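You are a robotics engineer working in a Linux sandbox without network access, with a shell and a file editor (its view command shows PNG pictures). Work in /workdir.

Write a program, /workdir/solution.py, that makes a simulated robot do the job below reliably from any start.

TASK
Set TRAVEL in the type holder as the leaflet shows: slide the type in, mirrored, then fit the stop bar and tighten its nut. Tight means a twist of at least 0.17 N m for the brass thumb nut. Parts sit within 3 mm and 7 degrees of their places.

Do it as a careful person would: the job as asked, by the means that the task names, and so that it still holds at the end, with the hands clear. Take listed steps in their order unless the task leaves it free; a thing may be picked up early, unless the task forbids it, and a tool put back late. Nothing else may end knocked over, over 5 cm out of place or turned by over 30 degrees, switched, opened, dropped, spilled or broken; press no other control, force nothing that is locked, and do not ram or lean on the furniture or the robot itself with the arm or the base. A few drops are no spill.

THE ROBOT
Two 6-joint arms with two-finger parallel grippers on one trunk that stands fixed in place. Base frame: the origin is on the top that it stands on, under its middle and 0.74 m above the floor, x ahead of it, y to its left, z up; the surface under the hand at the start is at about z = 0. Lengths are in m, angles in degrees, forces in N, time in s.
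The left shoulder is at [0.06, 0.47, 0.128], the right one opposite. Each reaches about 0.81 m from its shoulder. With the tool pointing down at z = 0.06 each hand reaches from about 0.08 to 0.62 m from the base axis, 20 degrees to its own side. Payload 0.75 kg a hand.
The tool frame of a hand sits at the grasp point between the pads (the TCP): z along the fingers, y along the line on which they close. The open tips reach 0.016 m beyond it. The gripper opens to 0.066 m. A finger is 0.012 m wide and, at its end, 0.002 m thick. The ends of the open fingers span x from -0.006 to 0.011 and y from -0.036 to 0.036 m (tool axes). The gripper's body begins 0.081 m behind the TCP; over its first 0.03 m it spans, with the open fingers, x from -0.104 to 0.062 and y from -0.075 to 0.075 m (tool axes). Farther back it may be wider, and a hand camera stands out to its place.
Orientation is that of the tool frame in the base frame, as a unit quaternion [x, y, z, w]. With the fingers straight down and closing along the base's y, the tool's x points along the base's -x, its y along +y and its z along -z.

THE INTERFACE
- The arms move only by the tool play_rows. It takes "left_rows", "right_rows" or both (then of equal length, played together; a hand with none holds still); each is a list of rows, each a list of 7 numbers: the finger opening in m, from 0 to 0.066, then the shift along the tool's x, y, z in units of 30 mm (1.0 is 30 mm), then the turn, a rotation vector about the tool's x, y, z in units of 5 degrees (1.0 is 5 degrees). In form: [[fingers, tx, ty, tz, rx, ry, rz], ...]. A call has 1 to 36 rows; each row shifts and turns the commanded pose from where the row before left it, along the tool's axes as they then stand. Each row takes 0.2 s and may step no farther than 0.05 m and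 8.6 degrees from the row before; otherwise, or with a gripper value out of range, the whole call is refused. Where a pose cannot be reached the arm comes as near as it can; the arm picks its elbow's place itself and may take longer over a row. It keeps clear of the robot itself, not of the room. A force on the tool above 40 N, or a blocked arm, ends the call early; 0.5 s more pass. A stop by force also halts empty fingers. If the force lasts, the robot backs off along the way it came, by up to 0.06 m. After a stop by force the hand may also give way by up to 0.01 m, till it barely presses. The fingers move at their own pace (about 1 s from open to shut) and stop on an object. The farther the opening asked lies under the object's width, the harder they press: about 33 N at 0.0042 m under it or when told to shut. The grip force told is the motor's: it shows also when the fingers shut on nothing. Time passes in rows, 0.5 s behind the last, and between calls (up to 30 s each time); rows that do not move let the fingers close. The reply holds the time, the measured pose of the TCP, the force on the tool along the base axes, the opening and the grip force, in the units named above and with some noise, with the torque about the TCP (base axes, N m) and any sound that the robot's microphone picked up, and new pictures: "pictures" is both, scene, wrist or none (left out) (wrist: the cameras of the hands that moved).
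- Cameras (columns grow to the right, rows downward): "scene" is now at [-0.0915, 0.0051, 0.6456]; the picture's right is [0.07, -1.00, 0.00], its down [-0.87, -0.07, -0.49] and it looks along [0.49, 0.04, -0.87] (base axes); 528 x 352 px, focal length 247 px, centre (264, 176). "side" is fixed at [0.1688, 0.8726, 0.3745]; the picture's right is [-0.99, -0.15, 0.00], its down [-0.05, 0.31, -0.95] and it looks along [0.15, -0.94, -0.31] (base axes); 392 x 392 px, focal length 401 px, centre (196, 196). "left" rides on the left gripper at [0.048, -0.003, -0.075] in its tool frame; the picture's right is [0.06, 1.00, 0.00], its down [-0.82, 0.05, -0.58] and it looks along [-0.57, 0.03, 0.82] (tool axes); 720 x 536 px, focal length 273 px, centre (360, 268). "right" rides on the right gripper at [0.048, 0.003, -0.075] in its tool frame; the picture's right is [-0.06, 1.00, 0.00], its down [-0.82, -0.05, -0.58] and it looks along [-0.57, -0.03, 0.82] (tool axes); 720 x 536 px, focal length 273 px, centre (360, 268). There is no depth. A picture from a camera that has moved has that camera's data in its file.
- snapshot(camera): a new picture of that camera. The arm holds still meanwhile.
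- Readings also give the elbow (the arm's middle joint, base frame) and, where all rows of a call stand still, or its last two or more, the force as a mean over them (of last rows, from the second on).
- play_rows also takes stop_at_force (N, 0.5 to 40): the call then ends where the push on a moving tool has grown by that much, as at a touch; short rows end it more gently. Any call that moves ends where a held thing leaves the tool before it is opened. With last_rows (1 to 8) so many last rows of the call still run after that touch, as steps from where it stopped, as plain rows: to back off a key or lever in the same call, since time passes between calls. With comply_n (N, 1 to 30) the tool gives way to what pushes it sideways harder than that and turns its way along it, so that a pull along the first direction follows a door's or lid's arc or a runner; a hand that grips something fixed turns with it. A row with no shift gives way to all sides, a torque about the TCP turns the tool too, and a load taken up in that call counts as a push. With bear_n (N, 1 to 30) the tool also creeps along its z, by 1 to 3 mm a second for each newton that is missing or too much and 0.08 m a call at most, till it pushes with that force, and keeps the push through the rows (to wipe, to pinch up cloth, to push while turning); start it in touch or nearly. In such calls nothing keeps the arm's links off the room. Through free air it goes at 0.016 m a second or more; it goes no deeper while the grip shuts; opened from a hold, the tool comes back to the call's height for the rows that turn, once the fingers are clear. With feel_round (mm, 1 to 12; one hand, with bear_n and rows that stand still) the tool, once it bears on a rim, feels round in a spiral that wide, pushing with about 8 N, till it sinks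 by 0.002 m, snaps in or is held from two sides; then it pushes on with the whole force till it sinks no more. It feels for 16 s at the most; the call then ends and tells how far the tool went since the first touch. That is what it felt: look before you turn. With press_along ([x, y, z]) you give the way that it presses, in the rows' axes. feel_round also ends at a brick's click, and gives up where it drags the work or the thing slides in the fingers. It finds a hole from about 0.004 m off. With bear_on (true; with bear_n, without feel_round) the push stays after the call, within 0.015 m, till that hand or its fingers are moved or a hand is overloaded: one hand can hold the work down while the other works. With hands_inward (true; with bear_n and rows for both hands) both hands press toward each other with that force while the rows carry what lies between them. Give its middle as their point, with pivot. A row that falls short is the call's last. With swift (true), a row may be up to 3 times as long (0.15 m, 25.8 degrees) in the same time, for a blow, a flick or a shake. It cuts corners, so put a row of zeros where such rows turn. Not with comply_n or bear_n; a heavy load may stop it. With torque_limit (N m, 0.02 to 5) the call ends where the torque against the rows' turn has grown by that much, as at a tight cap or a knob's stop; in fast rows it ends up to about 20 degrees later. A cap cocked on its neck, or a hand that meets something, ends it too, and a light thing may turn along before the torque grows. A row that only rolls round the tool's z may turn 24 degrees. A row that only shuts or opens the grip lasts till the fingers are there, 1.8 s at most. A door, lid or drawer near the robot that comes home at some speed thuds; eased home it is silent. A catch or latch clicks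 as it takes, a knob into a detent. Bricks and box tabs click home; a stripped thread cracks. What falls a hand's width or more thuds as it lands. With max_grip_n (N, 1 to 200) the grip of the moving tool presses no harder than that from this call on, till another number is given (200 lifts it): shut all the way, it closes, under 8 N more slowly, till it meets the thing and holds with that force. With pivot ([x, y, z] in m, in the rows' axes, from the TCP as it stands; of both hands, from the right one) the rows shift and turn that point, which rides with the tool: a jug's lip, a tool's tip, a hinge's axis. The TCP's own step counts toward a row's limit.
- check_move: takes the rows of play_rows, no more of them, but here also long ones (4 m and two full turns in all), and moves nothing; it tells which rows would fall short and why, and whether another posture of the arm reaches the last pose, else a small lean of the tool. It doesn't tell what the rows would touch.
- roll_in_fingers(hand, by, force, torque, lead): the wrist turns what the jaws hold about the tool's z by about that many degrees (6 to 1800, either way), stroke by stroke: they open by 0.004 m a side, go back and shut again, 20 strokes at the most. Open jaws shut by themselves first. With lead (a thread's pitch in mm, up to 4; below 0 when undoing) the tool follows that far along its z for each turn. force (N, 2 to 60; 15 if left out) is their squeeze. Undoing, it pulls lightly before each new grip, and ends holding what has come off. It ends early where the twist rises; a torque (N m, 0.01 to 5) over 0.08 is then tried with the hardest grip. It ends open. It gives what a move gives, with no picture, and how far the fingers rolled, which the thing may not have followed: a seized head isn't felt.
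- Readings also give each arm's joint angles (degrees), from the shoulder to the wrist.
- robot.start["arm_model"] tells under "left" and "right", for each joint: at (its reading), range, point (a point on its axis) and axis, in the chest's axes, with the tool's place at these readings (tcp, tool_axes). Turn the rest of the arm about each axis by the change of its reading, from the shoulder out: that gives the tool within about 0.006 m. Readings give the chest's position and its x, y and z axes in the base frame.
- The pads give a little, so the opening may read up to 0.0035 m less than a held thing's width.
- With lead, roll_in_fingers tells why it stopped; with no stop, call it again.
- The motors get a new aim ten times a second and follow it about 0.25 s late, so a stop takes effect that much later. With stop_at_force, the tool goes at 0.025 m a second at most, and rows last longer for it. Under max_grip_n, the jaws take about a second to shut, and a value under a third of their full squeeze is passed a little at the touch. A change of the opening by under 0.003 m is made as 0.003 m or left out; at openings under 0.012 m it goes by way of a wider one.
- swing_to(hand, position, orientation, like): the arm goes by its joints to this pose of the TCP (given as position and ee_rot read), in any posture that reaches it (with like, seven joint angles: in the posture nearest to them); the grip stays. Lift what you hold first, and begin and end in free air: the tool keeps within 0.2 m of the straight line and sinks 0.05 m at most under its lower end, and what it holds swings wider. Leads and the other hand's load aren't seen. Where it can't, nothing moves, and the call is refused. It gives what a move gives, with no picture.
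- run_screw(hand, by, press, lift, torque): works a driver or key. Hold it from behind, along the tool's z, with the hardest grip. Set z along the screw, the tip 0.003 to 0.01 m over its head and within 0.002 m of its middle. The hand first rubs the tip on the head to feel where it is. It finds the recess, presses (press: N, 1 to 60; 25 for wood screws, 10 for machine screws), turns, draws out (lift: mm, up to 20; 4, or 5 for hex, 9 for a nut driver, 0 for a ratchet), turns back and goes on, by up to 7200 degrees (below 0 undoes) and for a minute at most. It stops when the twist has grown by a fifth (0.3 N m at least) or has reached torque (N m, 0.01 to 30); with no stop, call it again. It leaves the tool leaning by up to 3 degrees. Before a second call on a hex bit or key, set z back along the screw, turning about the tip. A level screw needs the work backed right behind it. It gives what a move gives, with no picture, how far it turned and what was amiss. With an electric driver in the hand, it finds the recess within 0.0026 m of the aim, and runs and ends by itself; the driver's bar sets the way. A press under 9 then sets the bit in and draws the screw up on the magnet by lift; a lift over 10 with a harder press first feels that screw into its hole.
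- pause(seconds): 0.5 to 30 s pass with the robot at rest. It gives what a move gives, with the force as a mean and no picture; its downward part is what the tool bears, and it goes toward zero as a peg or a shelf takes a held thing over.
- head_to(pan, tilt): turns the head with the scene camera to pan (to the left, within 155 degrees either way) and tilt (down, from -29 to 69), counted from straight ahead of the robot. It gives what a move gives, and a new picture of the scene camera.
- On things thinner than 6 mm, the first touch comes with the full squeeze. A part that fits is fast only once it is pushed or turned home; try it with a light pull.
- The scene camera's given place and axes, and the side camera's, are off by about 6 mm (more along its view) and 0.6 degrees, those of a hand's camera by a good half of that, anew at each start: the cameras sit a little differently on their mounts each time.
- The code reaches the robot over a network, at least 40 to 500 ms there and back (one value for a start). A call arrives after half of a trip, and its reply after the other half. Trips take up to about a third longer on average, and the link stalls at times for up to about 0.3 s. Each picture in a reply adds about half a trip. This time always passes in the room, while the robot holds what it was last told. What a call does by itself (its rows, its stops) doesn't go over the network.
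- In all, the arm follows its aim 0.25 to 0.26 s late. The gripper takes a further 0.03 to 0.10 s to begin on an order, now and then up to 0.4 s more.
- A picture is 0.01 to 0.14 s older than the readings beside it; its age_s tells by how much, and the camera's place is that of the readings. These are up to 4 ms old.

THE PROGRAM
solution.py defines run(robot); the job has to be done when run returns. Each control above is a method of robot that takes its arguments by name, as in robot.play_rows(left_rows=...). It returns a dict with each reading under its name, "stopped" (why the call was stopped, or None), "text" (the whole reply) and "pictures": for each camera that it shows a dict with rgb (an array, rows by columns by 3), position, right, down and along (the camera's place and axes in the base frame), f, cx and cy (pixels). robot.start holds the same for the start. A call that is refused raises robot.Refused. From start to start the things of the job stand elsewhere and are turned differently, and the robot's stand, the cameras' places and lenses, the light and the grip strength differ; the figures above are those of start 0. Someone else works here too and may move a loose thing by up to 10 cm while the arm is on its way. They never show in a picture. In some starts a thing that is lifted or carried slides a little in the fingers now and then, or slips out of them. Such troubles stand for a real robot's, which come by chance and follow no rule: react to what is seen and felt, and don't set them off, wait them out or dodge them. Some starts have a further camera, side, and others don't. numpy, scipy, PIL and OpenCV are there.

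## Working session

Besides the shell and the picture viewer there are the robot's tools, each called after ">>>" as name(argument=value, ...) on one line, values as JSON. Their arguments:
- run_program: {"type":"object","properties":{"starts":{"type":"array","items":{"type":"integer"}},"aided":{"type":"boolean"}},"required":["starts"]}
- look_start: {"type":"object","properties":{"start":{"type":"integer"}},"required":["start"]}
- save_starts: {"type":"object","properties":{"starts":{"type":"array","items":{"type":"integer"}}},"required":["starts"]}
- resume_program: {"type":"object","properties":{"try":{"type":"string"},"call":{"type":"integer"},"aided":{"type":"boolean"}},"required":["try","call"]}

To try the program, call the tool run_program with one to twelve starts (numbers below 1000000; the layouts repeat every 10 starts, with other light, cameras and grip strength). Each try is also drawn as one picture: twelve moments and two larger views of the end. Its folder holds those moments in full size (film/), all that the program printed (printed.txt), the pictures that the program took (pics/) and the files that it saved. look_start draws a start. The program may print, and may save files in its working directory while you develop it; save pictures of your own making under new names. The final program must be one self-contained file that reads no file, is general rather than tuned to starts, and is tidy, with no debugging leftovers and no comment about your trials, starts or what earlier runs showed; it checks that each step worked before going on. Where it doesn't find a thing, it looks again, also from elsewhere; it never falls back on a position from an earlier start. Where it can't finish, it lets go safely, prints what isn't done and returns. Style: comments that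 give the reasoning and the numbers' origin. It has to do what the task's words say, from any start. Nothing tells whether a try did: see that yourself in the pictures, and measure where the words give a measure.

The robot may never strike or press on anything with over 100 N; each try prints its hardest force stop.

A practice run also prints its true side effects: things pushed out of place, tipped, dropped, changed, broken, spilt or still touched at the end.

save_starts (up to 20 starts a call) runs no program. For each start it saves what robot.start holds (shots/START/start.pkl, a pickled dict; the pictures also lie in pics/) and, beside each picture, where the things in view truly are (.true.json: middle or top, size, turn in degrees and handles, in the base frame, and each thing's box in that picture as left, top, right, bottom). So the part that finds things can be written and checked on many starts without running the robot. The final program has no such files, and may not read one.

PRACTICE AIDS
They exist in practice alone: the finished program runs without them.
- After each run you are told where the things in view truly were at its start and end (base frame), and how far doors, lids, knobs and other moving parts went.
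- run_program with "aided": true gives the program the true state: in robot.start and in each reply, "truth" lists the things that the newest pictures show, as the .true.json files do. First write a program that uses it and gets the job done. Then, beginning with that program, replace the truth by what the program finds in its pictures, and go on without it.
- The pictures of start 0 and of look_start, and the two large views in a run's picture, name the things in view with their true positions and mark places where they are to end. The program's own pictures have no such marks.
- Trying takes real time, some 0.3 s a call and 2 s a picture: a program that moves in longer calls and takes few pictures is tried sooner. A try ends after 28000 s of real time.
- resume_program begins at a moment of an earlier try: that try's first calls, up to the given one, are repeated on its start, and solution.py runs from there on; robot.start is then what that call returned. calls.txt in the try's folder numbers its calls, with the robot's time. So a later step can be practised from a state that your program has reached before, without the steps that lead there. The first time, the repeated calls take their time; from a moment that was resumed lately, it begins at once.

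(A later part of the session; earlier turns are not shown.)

View /workdir/runs/003_start0/film.png

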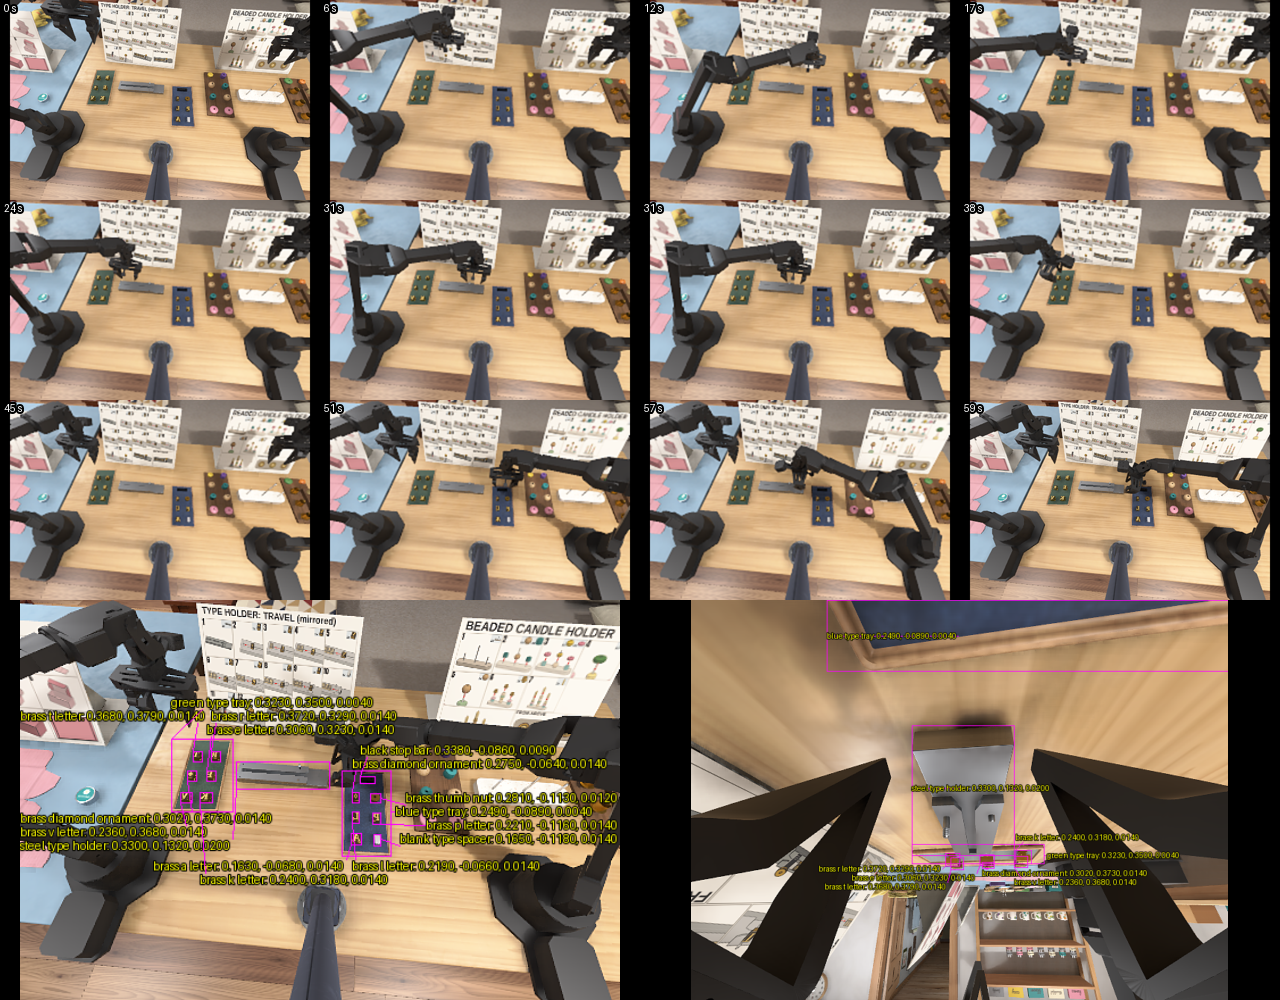

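```bash
cd /workdir; cat > mont.py <<'E'
import sys
from PIL import Image, ImageDraw
def mont(files,out,cols=2,crop=None,scale=1,rot=False):
    ims=[]
    for f in files:
        im=Image.open(f).convert('RGB')
        if crop: im=im.crop(crop)
        if rot: im=im.rotate(180)
        if scale!=1: im=im.resize((int(im.width*scale),int(im.height*scale)),Image.LANCZOS)
        ImageDraw.Draw(im).text((2,2),f.split('/')[-1],fill=(255,0,255))
        ims.append(im)
    w=max(i.width for i in ims);h=max(i.height for i in ims)
    W=Image.new('RGB',(w*cols,h*((len(ims)+cols-1)//cols)))
    for i,im in enumerate(ims): W.paste(im,((i%cols)*w,(i//cols)*h))
    W.save(out)
E
python3 -c "
from mont import mont
d='runs/003_start0/pics/'
mont([d+x+'_left.png' for x in ['002','003','005','006']],'v/a.png',rot=True)
mont([d+x+'_left.png' for x in ['007','009','010','011']],'v/b.png',rot=True)
"
```

```text
(no output)
```

View /workdir/v/a.png

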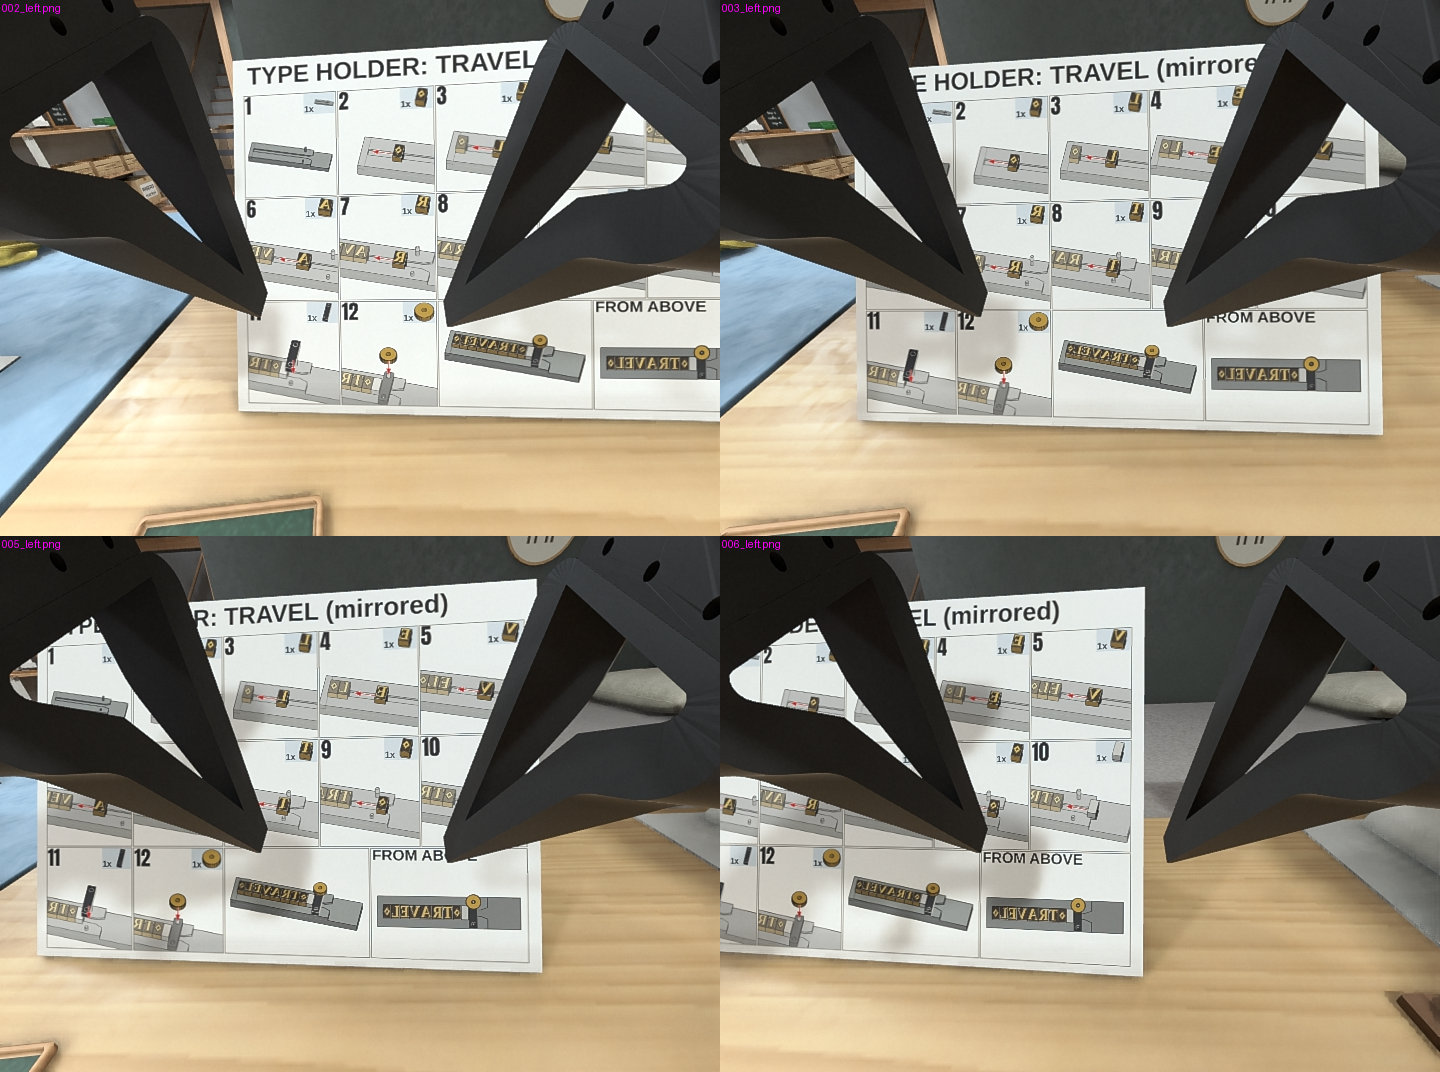

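View /workdir/v/b.png

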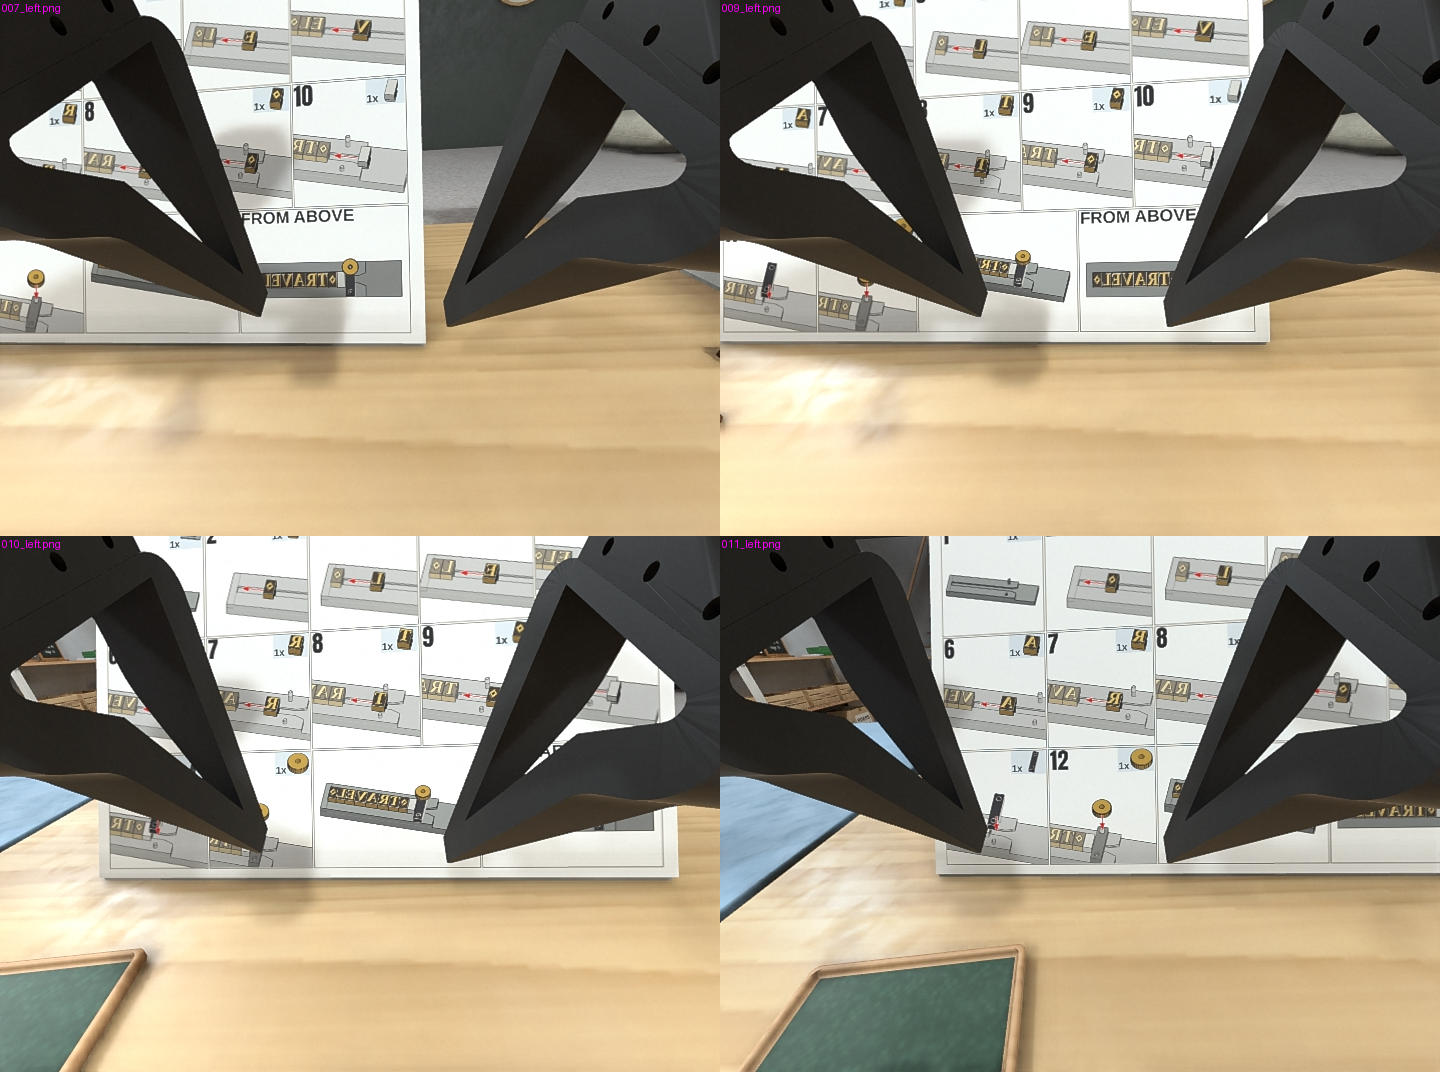

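```bash
cd /workdir; python3 -c "
from mont import mont
d='runs/003_start0/pics/'
mont([d+x+'_left.png' for x in ['013','014','015','017']],'v/a.png')
mont([d+x+'.png' for x in ['020_left','021_left','023_left','027_right','029_right','030_right']],'v/b.png',crop=(0,0,720,400))
"
```

```text
(no output)
```

View /workdir/v/a.png

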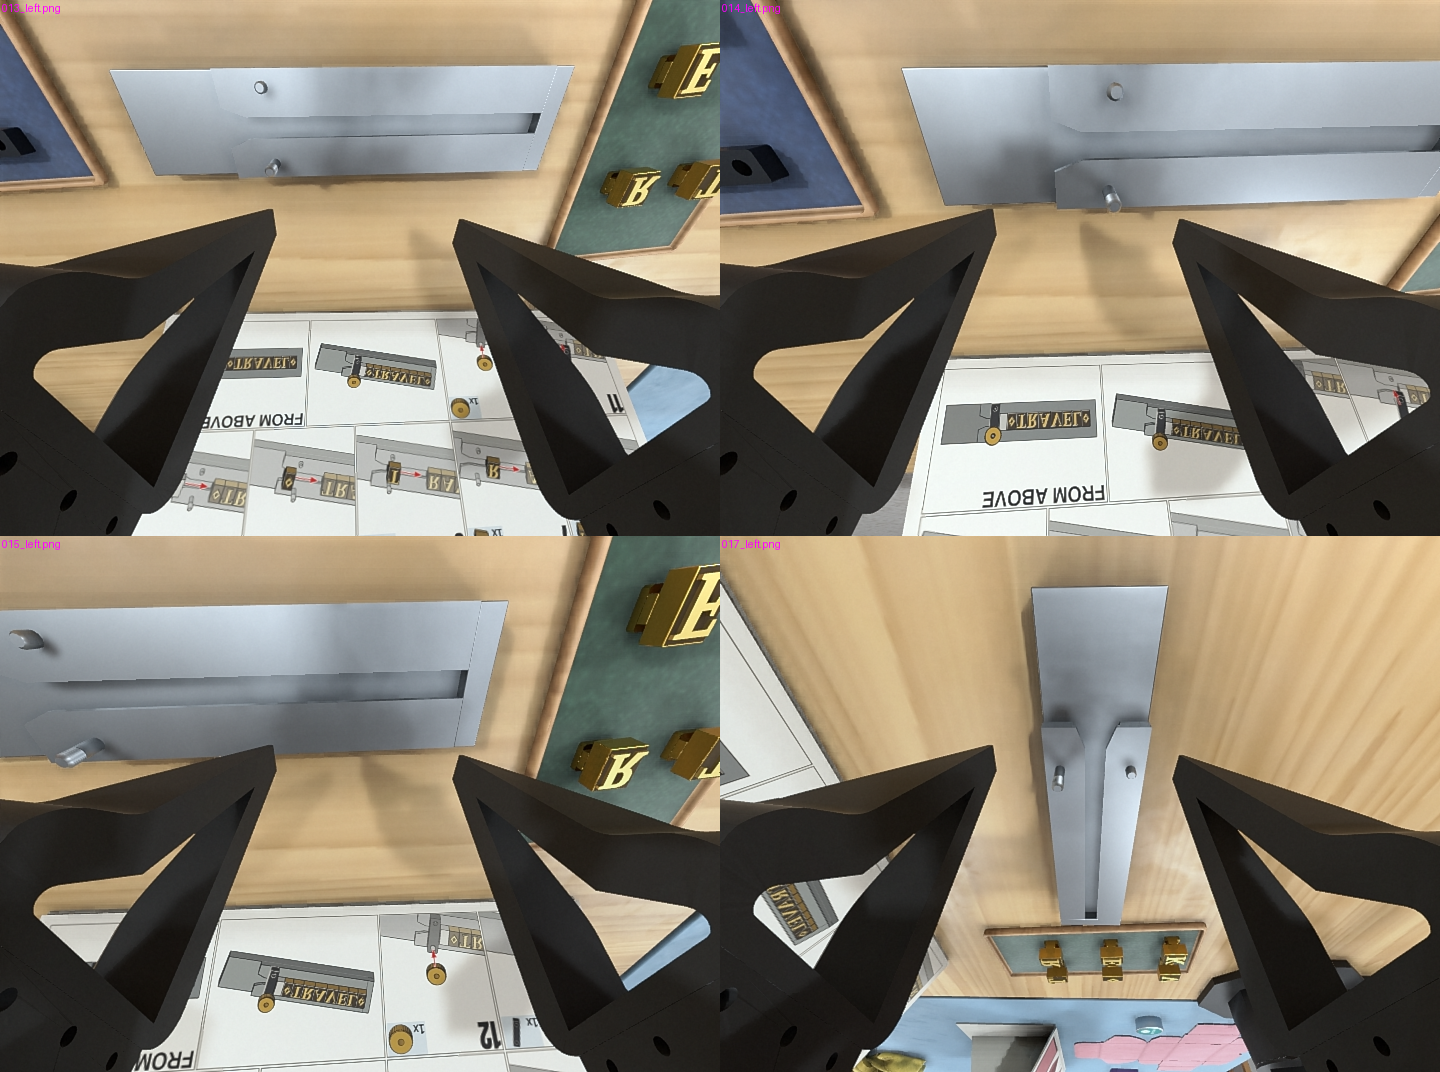

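View /workdir/v/b.png

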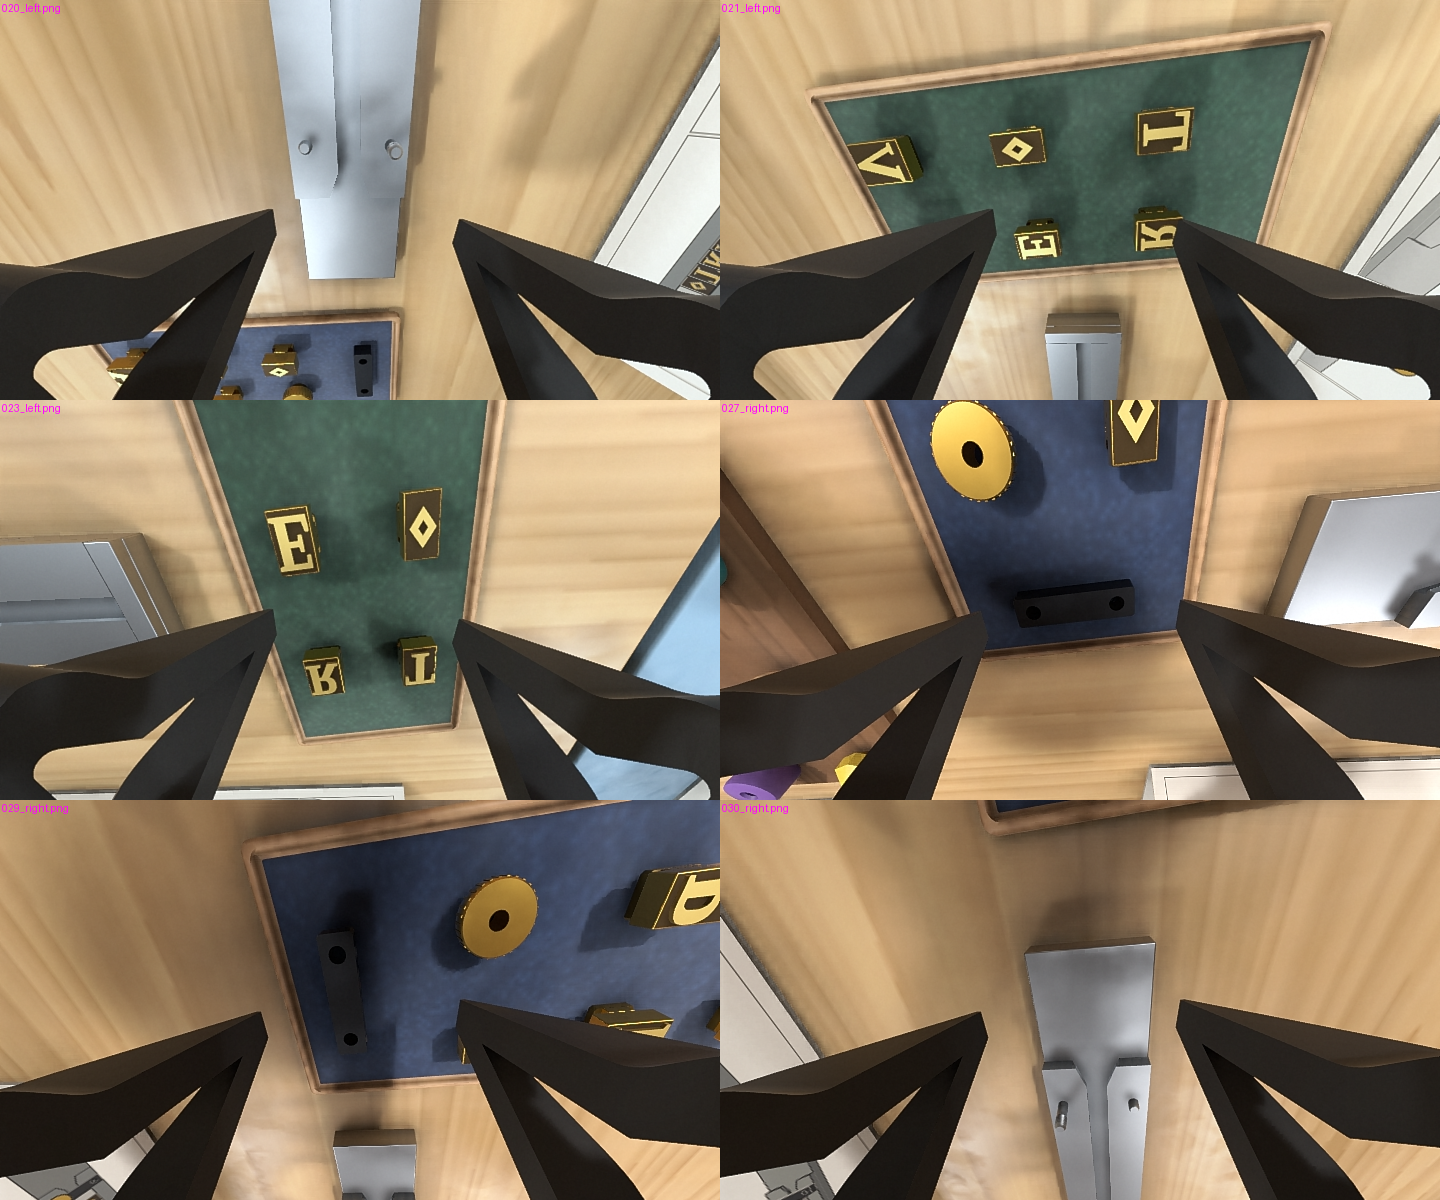

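```bash
cd /workdir; cat >> mont.py <<'E'
def crops(items,out,cols=2,size=(700,500)):
    W=Image.new('RGB',(size[0]*cols,size[1]*((len(items)+cols-1)//cols)))
    for i,(f,box) in enumerate(items):
        im=Image.open(f).convert('RGB').crop(box)
        k=min(size[0]/im.width,size[1]/im.height)
        im=im.resize((int(im.width*k),int(im.height*k)),Image.BICUBIC)
        ImageDraw.Draw(im).text((2,2),f.split('/')[-1]+' %s x%.2f'%(box,k),fill=(255,0,255))
        W.paste(im,((i%cols)*size[0],(i//cols)*size[1]))
    W.save(out)
E
python3 -c "
from mont import *
d='runs/003_start0/pics/'
crops([(d+'032_right.png',(280,150,450,350)),(d+'015_left.png',(560,10,720,290)),(d+'017_left.png',(250,370,510,470)),(d+'020_left.png',(200,330,400,400)),(d+'027_right.png',(560,80,720,240)),(d+'030_right.png',(300,230,450,350))],'v/a.png')
"
```

```text
(no output)
```

View /workdir/v/a.png

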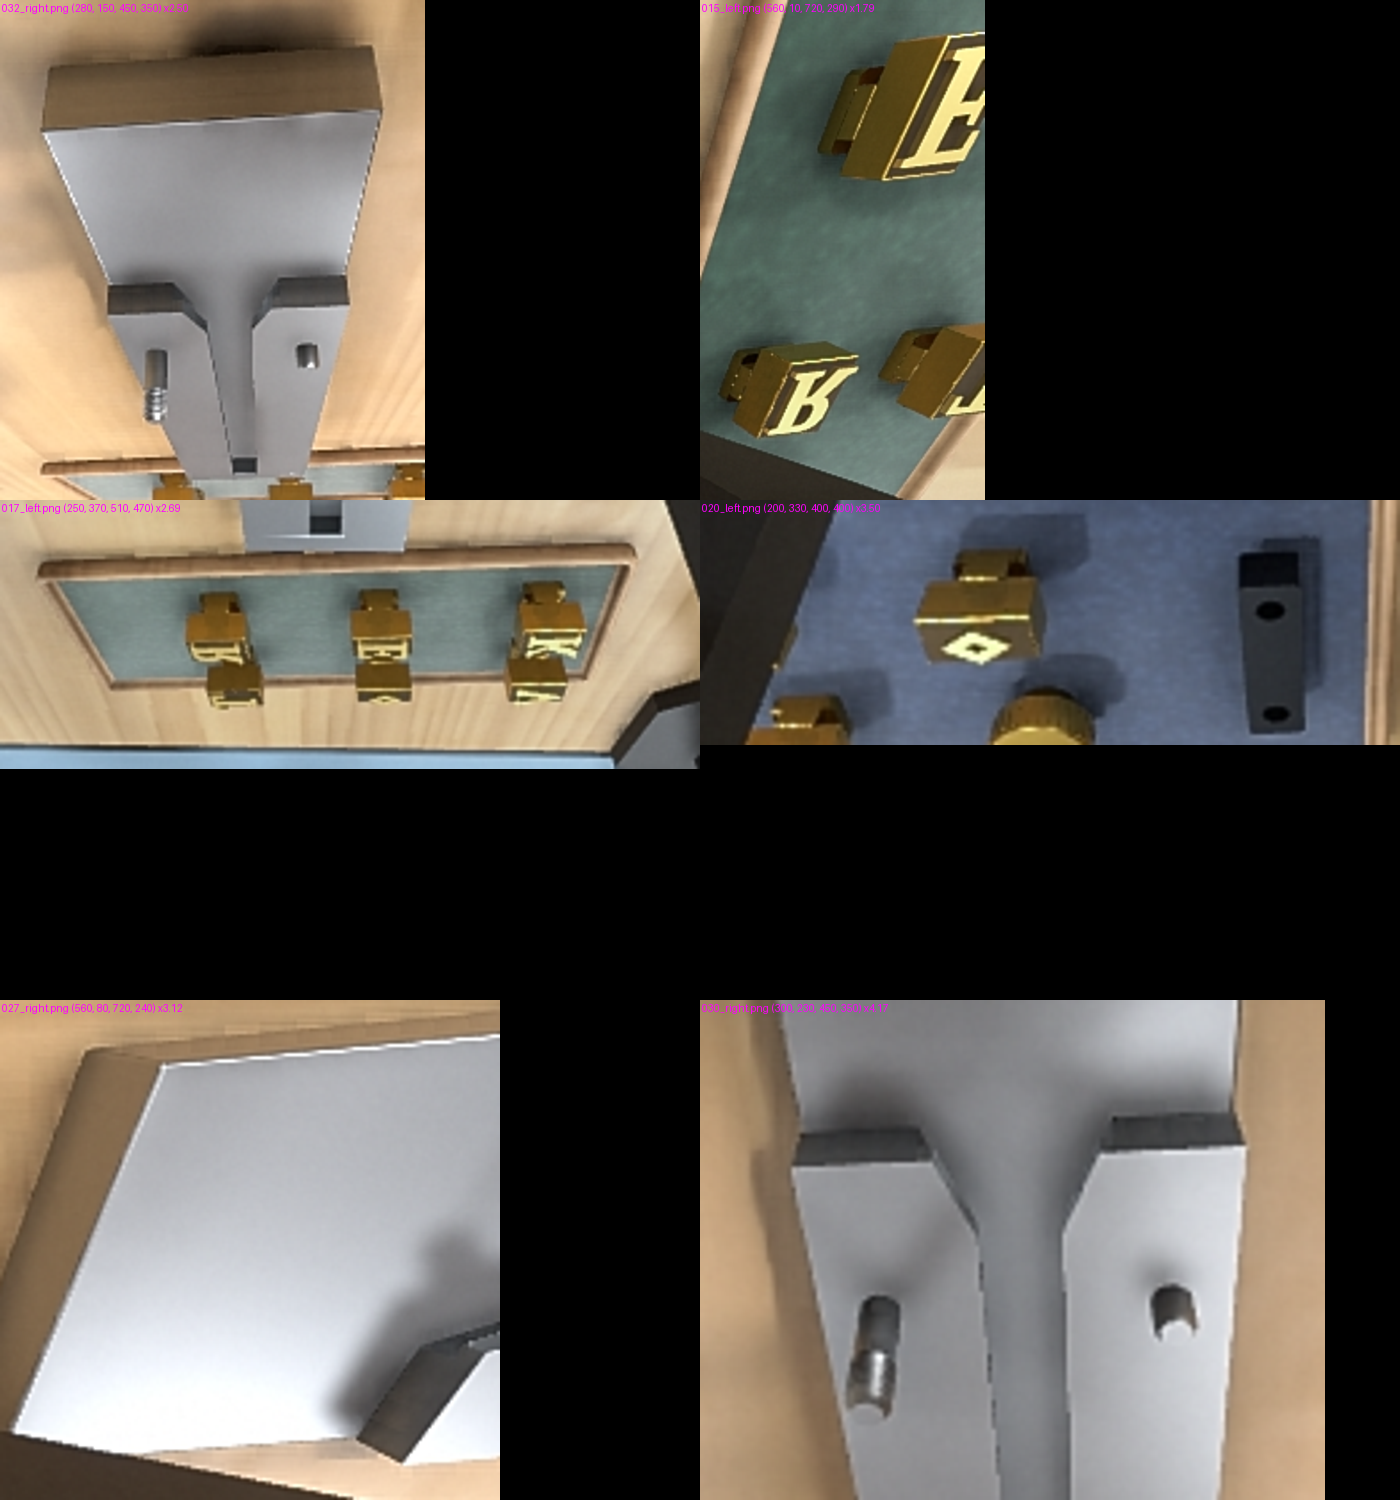

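```bash
cd /workdir; cat > ba0.py <<'E'
import numpy as np, json
from scipy.optimize import least_squares
from scipy.spatial.transform import Rotation as Rot
d='runs/003_start0/pics/'
def cam(n):
    j=json.load(open(d+n+'.json'))
    R=np.array([j['right'],j['down'],j['along']]).T
    return Rot.from_matrix(R).as_matrix(),np.array(j['position'])
# points: L=landing end, n near(-x) f far(+x)
def z(box,k,x,y): return (box[0]+x/k,box[1]+y/k)
b1=(280,150);b2=(300,230)
obs={
'013_left':dict(Ln=(110,70),Lf=(157,175),Rn=(209,68),Rf=(238,177),En=(574,66),Ef=(537,170),pin=(260,87),stud=(271,170),Cn=(541,113),Cf=(535,133)),
'014_left':dict(Ln=(182,68),Lf=(225,205),Rn=(328,65),Rf=(337,209),pin=(395,92),stud=(394,205),Fn=(362,132),Ff=(365,160)),
'015_left':dict(En=(509,64),Ef=(474,209),Cn=(468,134),Cf=(462,161),Fn=(48,147),Ff=(48,174)),
'017_left':dict(Ln=(448,50),Lf=(311,51),Rn=(430,190),Rf=(322,190),En=(400,388),Ef=(342,388),pin=(411,238),stud=(338,250),Fn=(386,211),Ff=(365,211)),
'020_left':dict(Ln=(309,278),Lf=(395,278),Rn=(295,198),Rf=(405,199),pin=(305,148),stud=(395,152)),
'032_right':dict(Ln=z(b1,2.5,381,109),Lf=z(b1,2.5,42,131),Rn=z(b1,2.5,349,304),Rf=z(b1,2.5,108,315),Mn=z(b1,2.5,273,307),Mf=z(b1,2.5,180,312),Fn=z(b1,2.5,252,330),Ff=z(b1,2.5,207,333),Tn=z(b1,2.5,373,46),Tf=z(b1,2.5,49,68),Bn=z(b1,2.5,346,275),Bf=z(b1,2.5,108,286),stud=z(b1,2.5,154,421),pin=z(b1,2.5,308,368),pinb=z(b1,2.5,307,347),studb=z(b1,2.5,156,354)),
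'030_right':dict(Ln=(435,142),Lf=(305,153),Rn=z(b2,4.17,546,146),Rf=z(b2,4.17,92,165),Mn=z(b2,4.17,400,152),Mf=z(b2,4.17,232,160),Fn=z(b2,4.17,363,235),Ff=z(b2,4.17,277,237),Bn=z(b2,4.17,535,113),Bf=z(b2,4.17,102,133),pin=z(b2,4.17,477,332),stud=z(b2,4.17,168,412),pinb=z(b2,4.17,472,298),studb=z(b2,4.17,180,308)),
}
names=['z0','z1','yr','a0','yf','a1','yc','xp','yp','zp','zs']
x0=[.012,.020,-.06,.01,-.05,.005,.113,.02,-.03,.028,.04]
def pts(m):
    z0,z1,yr,a0,yf,a1,yc,xp,yp,zp,zs=m;P={}
    for s,c in((-1,'n'),(1,'f')):
        P['L'+c]=(s*.027,-.121,z0);P['T'+c]=(s*.027,-.121,0);P['R'+c]=(s*.027,yr,z1);P['B'+c]=(s*.027,yr,z0);P['E'+c]=(s*.027,.121,z1)
        P['M'+c]=(s*a0,yr,z1);P['F'+c]=(s*a1,yf,z1);P['C'+c]=(s*a1,yc,z1)
    P['pin']=(-xp,yp,zp);P['stud']=(xp,yp,zs);P['pinb']=(-xp,yp,z1);P['studb']=(xp,yp,z1)
    return {k:np.array(v)+[.33,.132,0] for k,v in P.items()}
def res(x):
    P=pts(x[:11]);r=[]
    for i,(n,o) in enumerate(obs.items()):
        R,t=cam(n);e=x[11+6*i:17+6*i];R=Rot.from_rotvec(e[:3]).as_matrix()@R;t=t+e[3:]
        for k,uv in o.items():
            c=(P[k]-t)@R;r+=list(c[:2]/c[2]*272.9+[360,268]-uv)
    return np.array(r)
s=least_squares(res,np.r_[x0,np.zeros(6*len(obs))],loss='soft_l1')
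print(dict(zip(names,np.round(s.x[:11]*1000,1).tolist())),np.std(s.fun))
for i,n in enumerate(obs): e=s.x[11+6*i:17+6*i];print(n,np.degrees(e[:3]).round(1),(e[3:]*1000).round(1))
E
python3 ba0.py
```

```text
{'z0': 13.4, 'z1': 21.0, 'yr': -67.0, 'a0': 10.2, 'yf': -55.0, 'a1': 5.2, 'yc': 111.4, 'xp': 19.0, 'yp': -43.1, 'zp': 26.6, 'zs': 38.5} 1.4169027349085943
013_left [ 2.2  0.2 -3.9] [ 4.5  1.3 -0.8]
014_left [ 2.1  0.  -4.1] [ 3.2  0.5 -1.3]
015_left [ 0.5 -1.5 -4.9] [-0.7  4.6  0. ]
017_left [ 2.  -0.7 -4. ] [ 0.9 -0.7 -1.1]
020_left [ 1.9  0.5 -3.8] [ 6.1  0.3 -0.1]
032_right [ 0.2 -1.  -1.9] [-3.4  8.1 -0.6]
030_right [-0.3 -1.9 -1.5] [-4.5 12.6 -4.1]
```

```bash
cd /workdir; df -h . | tail -1; mkdir -p exp; cat > exp/rec.py <<'E'
import pickle, numpy as np, cv2
class Rec:
    def __init__(s,robot):
        s.r=robot;s.start=robot.start;s.Refused=robot.Refused;s.f=open('log.pkl','wb');s.tag=''
        s.dump('start',{},robot.start)
    def dump(s,name,kw,o):
        o=dict(o);o['pictures']={c:{**p,'rgb':cv2.imencode('.png',p['rgb'])[1]} for c,p in o.get('pictures',{}).items()}
        pickle.dump((name,kw,o,s.tag),s.f);s.f.flush()
    def __getattr__(s,name):
        def f(**kw):
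            o=getattr(s.r,name)(**kw);s.dump(name,kw,o);return o
        return f
E
cat > exp/simple.py <<'E'
import numpy as np, pickle
from scipy.spatial.transform import Rotation as Rot
DOWN=np.array([[-1,0,0],[0,1,0],[0,0,-1.]])
def ori(yaw=0,pitch=0,roll=0):
    return (Rot.from_euler('z',yaw,degrees=True)*Rot.from_euler('y',-pitch,degrees=True)*Rot.from_euler('x',roll,degrees=True)).as_matrix()@DOWN
class Arm:
    def __init__(s,robot,side):
        s.r=robot;s.side=side;s.last=robot.start
        s.p=np.array(robot.start[side+'_position']);s.R=Rot.from_quat(robot.start[side+'_ee_rot']).as_matrix();s.w=0.066
    def rows(s,p,R):
        rv=Rot.from_matrix(s.R.T@R).as_rotvec()
        n=int(max(1,np.ceil(np.linalg.norm(p-s.p)/0.03),np.ceil(np.degrees(np.linalg.norm(rv))/7)))
        rows=[];Rc=s.R
        for i in range(n):
            rows.append([s.w,*(Rc.T@(p-s.p)/n/0.03),*(np.degrees(rv)/n/5)])
            Rc=Rc@Rot.from_rotvec(rv/n).as_matrix()
        s.p=p;s.R=R
        return rows
    def go(s,p,R=None,w=None,still=2,via=(),**kw):
        p=np.array(p,float)
        if R is None:R=s.R
        if w is not None:s.w=w
        rows=[]
        for v in via: rows+=s.rows(np.array(v,float),R)
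        rows+=s.rows(p,R)+[[s.w,0,0,0,0,0,0]]*still
        rows=[[float(x) for x in r] for r in rows]
        s.r.tag=(s.side,p,R)
        o=s.r.play_rows(**{s.side+'_rows':rows},**kw)
        s.last=o
        Rm=Rot.from_quat(o[s.side+'_ee_rot']).as_matrix()
        print(s.side,'cmd',p,'err mm',np.round((np.array(o[s.side+'_position'])-p)*1000,1),'rot',np.round(Rot.from_matrix(Rm@R.T).as_rotvec(degrees=True),1),o['stopped'],o[s.side+'_contact_force'],o[s.side+'_width'])
        return o
E
cat > exp/e2.py <<'E'
def run(robot):
    robot=Rec(robot)
    L=Arm(robot,'left');R=Arm(robot,'right')
    c=np.array([0.33,0.06,0.09])
    L.go([0.33,0.2,0.2],ori(-45))
    L.go(c,ori(-90),pictures='wrist')
    robot.pause(seconds=2)
    robot.pause(seconds=5)
    for ax in range(3):
        for k in list(range(2,15,2))+list(range(12,-15,-2))+list(range(-12,1,2)):
            L.go(c+np.eye(3)[ax]*k/1000,still=0,**({'pictures':'wrist'} if k in (14,-14) else {}))
    rng=np.random.default_rng(0)
    for i in range(40):
        p=np.array([0.33,0.11,0.11])+rng.uniform(-1,1,3)*[0.04,0.1,0.035]
        L.go(p,ori(rng.choice([-90,-90,0,90,-45])+rng.uniform(-15,15),rng.uniform(-15,15),rng.uniform(-8,8)),pictures='wrist')
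    L.go([0.33,0.05,0.1],ori(-90))
    for w in (0.054,0.04,0.024,0.014,0.0):
        L.go([0.33,0.05,0.1],w=w,still=5,pictures='wrist')
    L.go([0.3,0.35,0.2],ori(0),w=0.066)
    R.go([0.33,-0.09,0.2],ori(45,0))
    for i in range(16):
        p=np.array([0.33,0.02,0.10])+rng.uniform(-1,1,3)*[0.03,0.04,0.02]
        R.go(p,ori(90+rng.uniform(-25,15),rng.uniform(15,30),rng.uniform(-8,8)),pictures='wrist')
    for w in (0.054,0.04,0.024,0.014,0.0):
        R.go(p,w=w,still=5,pictures='wrist')
E
cat exp/rec.py exp/simple.py exp/e2.py > solution.py
```

```text
/dev/vda        252G  1.5G   80G   2% /
```

>>> run_program(starts=[0,14], aided=true)

```text
start 0: the program ran to its end; ended at 268 s after 157 calls; force stops 0; side effects: none; picture: runs/004_start0/film.png
truly, at the start (base frame, m): brass diamond ornament middle [0.302, 0.373, 0.014], turned -85.0 degrees; brass l letter middle [0.219, -0.066, 0.014], turned -88.0 degrees; brass e letter middle [0.306, 0.323, 0.014], turned -85.0 degrees; brass v letter middle [0.236, 0.368, 0.014], turned -85.0 degrees; brass a letter middle [0.163, -0.068, 0.014], turned -88.0 degrees; brass r letter middle [0.372, 0.329, 0.014], turned -85.0 degrees; brass t letter middle [0.368, 0.379, 0.014], turned -85.0 degrees; brass diamond ornament middle [0.275, -0.064, 0.014], turned -88.0 degrees; blank type spacer middle [0.165, -0.118, 0.014], turned -88.0 degrees; black stop bar middle [0.338, -0.086, 0.009], turned 2.0 degrees; brass thumb nut middle [0.281, -0.113, 0.012], turned -178.0 degrees; terrazzo candle base middle [0.33, -0.495, 0.064], turned -90.0 degrees; candle holder leaflet middle [0.605, -0.495, 0.133], turned -90.0 degrees; teal drum bead middle [0.374, -0.315, 0.02], turned -90.0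 degrees; purple drum bead middle [0.446, -0.315, 0.02], turned -90.0 degrees; wooden ball bead middle [0.302, -0.315, 0.023], turned -90.0 degrees
truly, at the end (base frame, m): brass diamond ornament middle [0.302, 0.373, 0.014], turned -85.0 degrees; brass l letter middle [0.219, -0.066, 0.014], turned -88.0 degrees; brass e letter middle [0.306, 0.323, 0.014], turned -85.0 degrees; brass v letter middle [0.236, 0.368, 0.014], turned -85.0 degrees; brass a letter middle [0.163, -0.068, 0.014], turned -88.0 degrees; brass r letter middle [0.372, 0.329, 0.014], turned -85.0 degrees; brass t letter middle [0.368, 0.379, 0.014], turned -85.0 degrees; brass diamond ornament middle [0.275, -0.064, 0.014], turned -88.0 degrees; blank type spacer middle [0.165, -0.118, 0.014], turned -88.0 degrees; black stop bar middle [0.338, -0.086, 0.009], turned 2.0 degrees; brass thumb nut middle [0.281, -0.113, 0.012], turned -178.0 degrees; steel type holder middle [0.292, 0.131, 0.02], turned -107.0 degrees; type setting leaflet middle [0.592, 0.167, 0.133], turned -93.0 degrees; blue type tray middle [0.249, -0.089, 0.004], turned -88.0 degrees; brass p letter middle [0.221, -0.116, 0.014], turned -88.0 degrees; teal drum bead middle [0.302, -0.243, 0.02], turned -90.0 degrees
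  0.09627791] err mm [-13.  -56.7  47.5] rot [-12.2   6.6 -17.4] None [2.8, 4.1, 0.7] 0.066
right cmd [0.3083359  0.03630286 0.11284412] err mm [ 13.8 -65.7  44. ] rot [-13.    6.5 -20. ] None [-2.8, -12.4, 0.0] 0.066
right cmd [0.35878132 0.05791875 0.10014708] err mm [-27.8 -80.5  54.9] rot [-12.6   6.7 -12.4] None [-4.1, -10.2, 3.0] 0.0658
right cmd [0.35182717 0.03612549 0.09175697] err mm [-35.1 -70.7  52. ] rot [-12.1   6.8 -12. ] None [1.2, 2.0, 2.3] 0.066
right cmd [ 0.32348283 -0.01410072  0.09904668] err mm [-40.8 -59.9  63.3] rot [-12.3   6.8 -12. ] None [3.1, 3.0, 0.6] 0.066
right cmd [0.30736144 0.05470151 0.10736202] err mm [-28.5 -61.1  56.7] rot [-12.3   6.5 -12.6] None [-2.1, -4.8, -0.6] 0.066
right cmd [0.30241309 0.03691895 0.10276103] err mm [-36.8 -57.4  60.7] rot [-12.    6.5 -11.9] None [-2.4, -2.4, -1.0] 0.066
right cmd [0.35982062 0.00804438 0.08684086] err mm [-43.6 -69.1  55.6] rot [-12.7   7.1 -11.3] None [2.7, 4.6, 0.3] 0.066
right cmd [ 0.33530281 -0.00981132  0.10904494] err mm [-41.9 -63.9  67.7] rot [-11.9   6.6 -11.5] None [-2.0, -3.0, -1.7] 0.066
right cmd [0.33386477 0.01875992 0.11595295] err mm [-34.5 -63.9  61.4] rot [-12.    6.6 -11.9] None [-1.2, -2.7, 0.0] 0.066
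right cmd [0.31052458 0.03398389 0.09451288] err mm [-32.3 -60.9  53.6] rot [-12.6   6.9 -12.2] None [2.1, 3.9, -0.6] 0.066
right cmd [ 0.33073042 -0.01807894  0.08653472] err mm [-47.  -62.2  65.1] rot [-12.2   6.9 -11.8] None [2.6, 4.0, -0.1] 0.066
right cmd [0.3133472  0.02461981 0.08048586] err mm [-38.4 -66.8  62.1] rot [-12.2   6.4 -11.6] None [-2.0, -3.6, -1.2] 0.066
right cmd [ 0.33668032 -0.01410269  0.08985624] err mm [-47.2 -66.   59.6] rot [-13.    6.8 -11.3] None [0.3, 0.1, -2.1] 0.066
right cmd [ 0.35542472 -0.00783937  0.10359842] err mm [-42.8 -68.7  65.3] rot [-11.6   6.8 -12.1] None [-3.1, -3.3, -1.0] 0.066
right cmd [ 0.35542472 -0.00783937  0.10359842] err mm [-42.3 -68.7  65.4] rot [-11.7   6.6 -12.1] None [-1.7, -2.7, -0.2] 0.0539
right cmd [ 0.35542472 -0.00783937  0.10359842] err mm [-41.9 -68.8  65. ] rot [-11.9   6.6 -11.9] None [-0.4, -1.1, -0.2] 0.04
right cmd [ 0.35542472 -0.00783937  0.10359842] err mm [-41.9 -68.6  65.1] rot [-12.    6.4 -12. ] None [-0.8, -0.7, -1.7] 0.024
right cmd [ 0.35542472 -0.00783937  0.10359842] err mm [-42.3 -69.   65.4] rot [-12.1   6.5 -12. ] None [-1.9, -2.8, -0.6] 0.0141
right cmd [ 0.35542472 -0.00783937  0.10359842] err mm [-42.3 -68.2  65.2] rot [-11.9   6.5 -12. ] None [-1.5, -2.8, -0.4] 0.0

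start 14: the program ran to its end; ended at 256 s after 157 calls; force stops 0; side effects: none; picture: runs/004_start14/film.png
truly, at the start (base frame, m): brass diamond ornament middle [0.321, 0.386, 0.014], turned -84.0 degrees; brass l letter middle [0.301, -0.08, 0.014], turned -88.0 degrees; brass e letter middle [0.327, 0.336, 0.014], turned -84.0 degrees; brass v letter middle [0.256, 0.379, 0.014], turned -84.0 degrees; brass a letter middle [0.245, -0.082, 0.014], turned -88.0 degrees; brass r letter middle [0.392, 0.343, 0.014], turned -84.0 degrees; brass t letter middle [0.387, 0.393, 0.014], turned -84.0 degrees; brass diamond ornament middle [0.357, -0.078, 0.014], turned -88.0 degrees; blank type spacer middle [0.247, -0.132, 0.014], turned -88.0 degrees; black stop bar middle [0.42, -0.101, 0.009], turned 2.0 degrees; brass thumb nut middle [0.363, -0.128, 0.012], turned -178.0 degrees; blue type tray middle [0.331, -0.104, 0.004], turned -88.0 degrees; brass p letter middle [0.303, -0.13, 0.014], turned -88.0 degrees; steel type holder middle [0.33, 0.132, 0.02], turned -90.0 degrees; green type tray middle [0.343, 0.363, 0.004], turned -84.0 degrees; wooden ball bead middle [0.374, -0.243, 0.023], turned -90.0 degrees
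truly, at the end (base frame, m): brass diamond ornament middle [0.321, 0.386, 0.014], turned -84.0 degrees; brass l letter middle [0.301, -0.08, 0.014], turned -88.0 degrees; brass e letter middle [0.327, 0.336, 0.014], turned -84.0 degrees; brass v letter middle [0.256, 0.379, 0.014], turned -84.0 degrees; brass a letter middle [0.245, -0.082, 0.014], turned -88.0 degrees; brass r letter middle [0.392, 0.343, 0.014], turned -84.0 degrees; brass t letter middle [0.387, 0.393, 0.014], turned -84.0 degrees; brass diamond ornament middle [0.357, -0.078, 0.014], turned -88.0 degrees; blank type spacer middle [0.247, -0.132, 0.014], turned -88.0 degrees; black stop bar middle [0.42, -0.101, 0.009], turned 2.0 degrees; brass thumb nut middle [0.363, -0.128, 0.012], turned -178.0 degrees; blue type tray middle [0.331, -0.104, 0.004], turned -88.0 degrees; brass p letter middle [0.303, -0.13, 0.014], turned -88.0 degrees; wooden ball bead middle [0.374, -0.243, 0.023], turned -90.0 degrees; steel type holder middle [0.33, 0.132, 0.02], turned -90.0 degrees; yellow faceted bead middle [0.446, -0.243, 0.019], turned -90.0 degrees
2, 1.3] 0.0659
right cmd [ 0.3324846  -0.01099091  0.09627791] err mm [ 28.1 -36.7 -13. ] rot [-4.2  1.  -4.5] None [3.3, 3.6, -0.9] 0.0659
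right cmd [0.3083359  0.03630286 0.11284412] err mm [ 37.  -39.7  -9.2] rot [-3.7  0.8 -5.1] None [-2.5, -3.6, -0.5] 0.0659
right cmd [0.35878132 0.05791875 0.10014708] err mm [ 34.1 -41.5 -10.9] rot [-3.7  0.7 -4.6] None [-4.0, -5.0, -0.8] 0.0659
right cmd [0.35182717 0.03612549 0.09175697] err mm [ 36.4 -41.2 -19.8] rot [-4.3  1.2 -4.7] None [3.4, 4.9, -1.2] 0.0659
right cmd [ 0.32348283 -0.01410072  0.09904668] err mm [ 29.9 -34.8 -13.2] rot [-4.2  0.9 -4.1] None [2.8, 3.6, -1.6] 0.0659
right cmd [0.30736144 0.05470151 0.10736202] err mm [ 38.8 -39.9 -11.6] rot [-4.   0.4 -5.5] None [-2.8, -3.8, -0.8] 0.0659
right cmd [0.30241309 0.03691895 0.10276103] err mm [ 32.  -36.9 -10.7] rot [-3.5  0.5 -4.4] None [-2.5, -4.3, -0.3] 0.0659
right cmd [0.35982062 0.00804438 0.08684086] err mm [ 31.5 -40.8 -17.9] rot [-4.1  1.4 -4.4] None [2.7, 3.3, -0.6] 0.0659
right cmd [ 0.33530281 -0.00981132  0.10904494] err mm [ 30.7 -42.1 -19.7] rot [-4.8  1.5 -4.8] None [0.7, 0.3, -2.1] 0.0659
right cmd [0.33386477 0.01875992 0.11595295] err mm [ 34.8 -38.1 -16.7] rot [-4.4  1.2 -4.6] None [3.0, 4.0, -0.4] 0.0659
right cmd [0.31052458 0.03398389 0.09451288] err mm [ 36.7 -39.5 -16.6] rot [-4.2  1.1 -5.6] None [2.5, 3.8, -1.3] 0.0659
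right cmd [ 0.33073042 -0.01807894  0.08653472] err mm [ 27.  -41.2  -9.3] rot [-3.9  1.  -4.6] None [-0.5, -1.8, -1.1] 0.0659
right cmd [0.3133472  0.02461981 0.08048586] err mm [ 32.7 -42.3  -8.5] rot [-3.5  0.8 -4.4] None [-2.0, -3.1, 0.1] 0.0659
right cmd [ 0.33668032 -0.01410269  0.08985624] err mm [ 27.9 -41.  -11.2] rot [-4.   1.1 -4.5] None [-1.7, -2.0, -0.3] 0.0659
right cmd [ 0.35542472 -0.00783937  0.10359842] err mm [ 30.8 -44.3  -8.2] rot [-3.7  0.9 -5. ] None [-1.5, -3.8, 0.4] 0.0659
right cmd [ 0.35542472 -0.00783937  0.10359842] err mm [ 31.2 -43.8  -7. ] rot [-3.9  0.9 -4.9] None [-2.2, -3.8, -0.6] 0.054
right cmd [ 0.35542472 -0.00783937  0.10359842] err mm [ 32.4 -42.6  -6.8] rot [-3.4  0.5 -5. ] None [0.2, -1.7, -0.3] 0.04
right cmd [ 0.35542472 -0.00783937  0.10359842] err mm [ 32.4 -42.6  -7. ] rot [-3.4  0.5 -5. ] None [0.7, 0.6, 1.1] 0.0241
right cmd [ 0.35542472 -0.00783937  0.10359842] err mm [ 32.4 -42.6  -7.1] rot [-3.5  0.5 -5. ] None [-0.7, -1.0, -0.2] 0.0141
right cmd [ 0.35542472 -0.00783937  0.10359842] err mm [ 32.3 -42.7  -7.3] rot [-3.5  0.5 -5. ] None [1.4, -0.2, 0.5] 0.0
```

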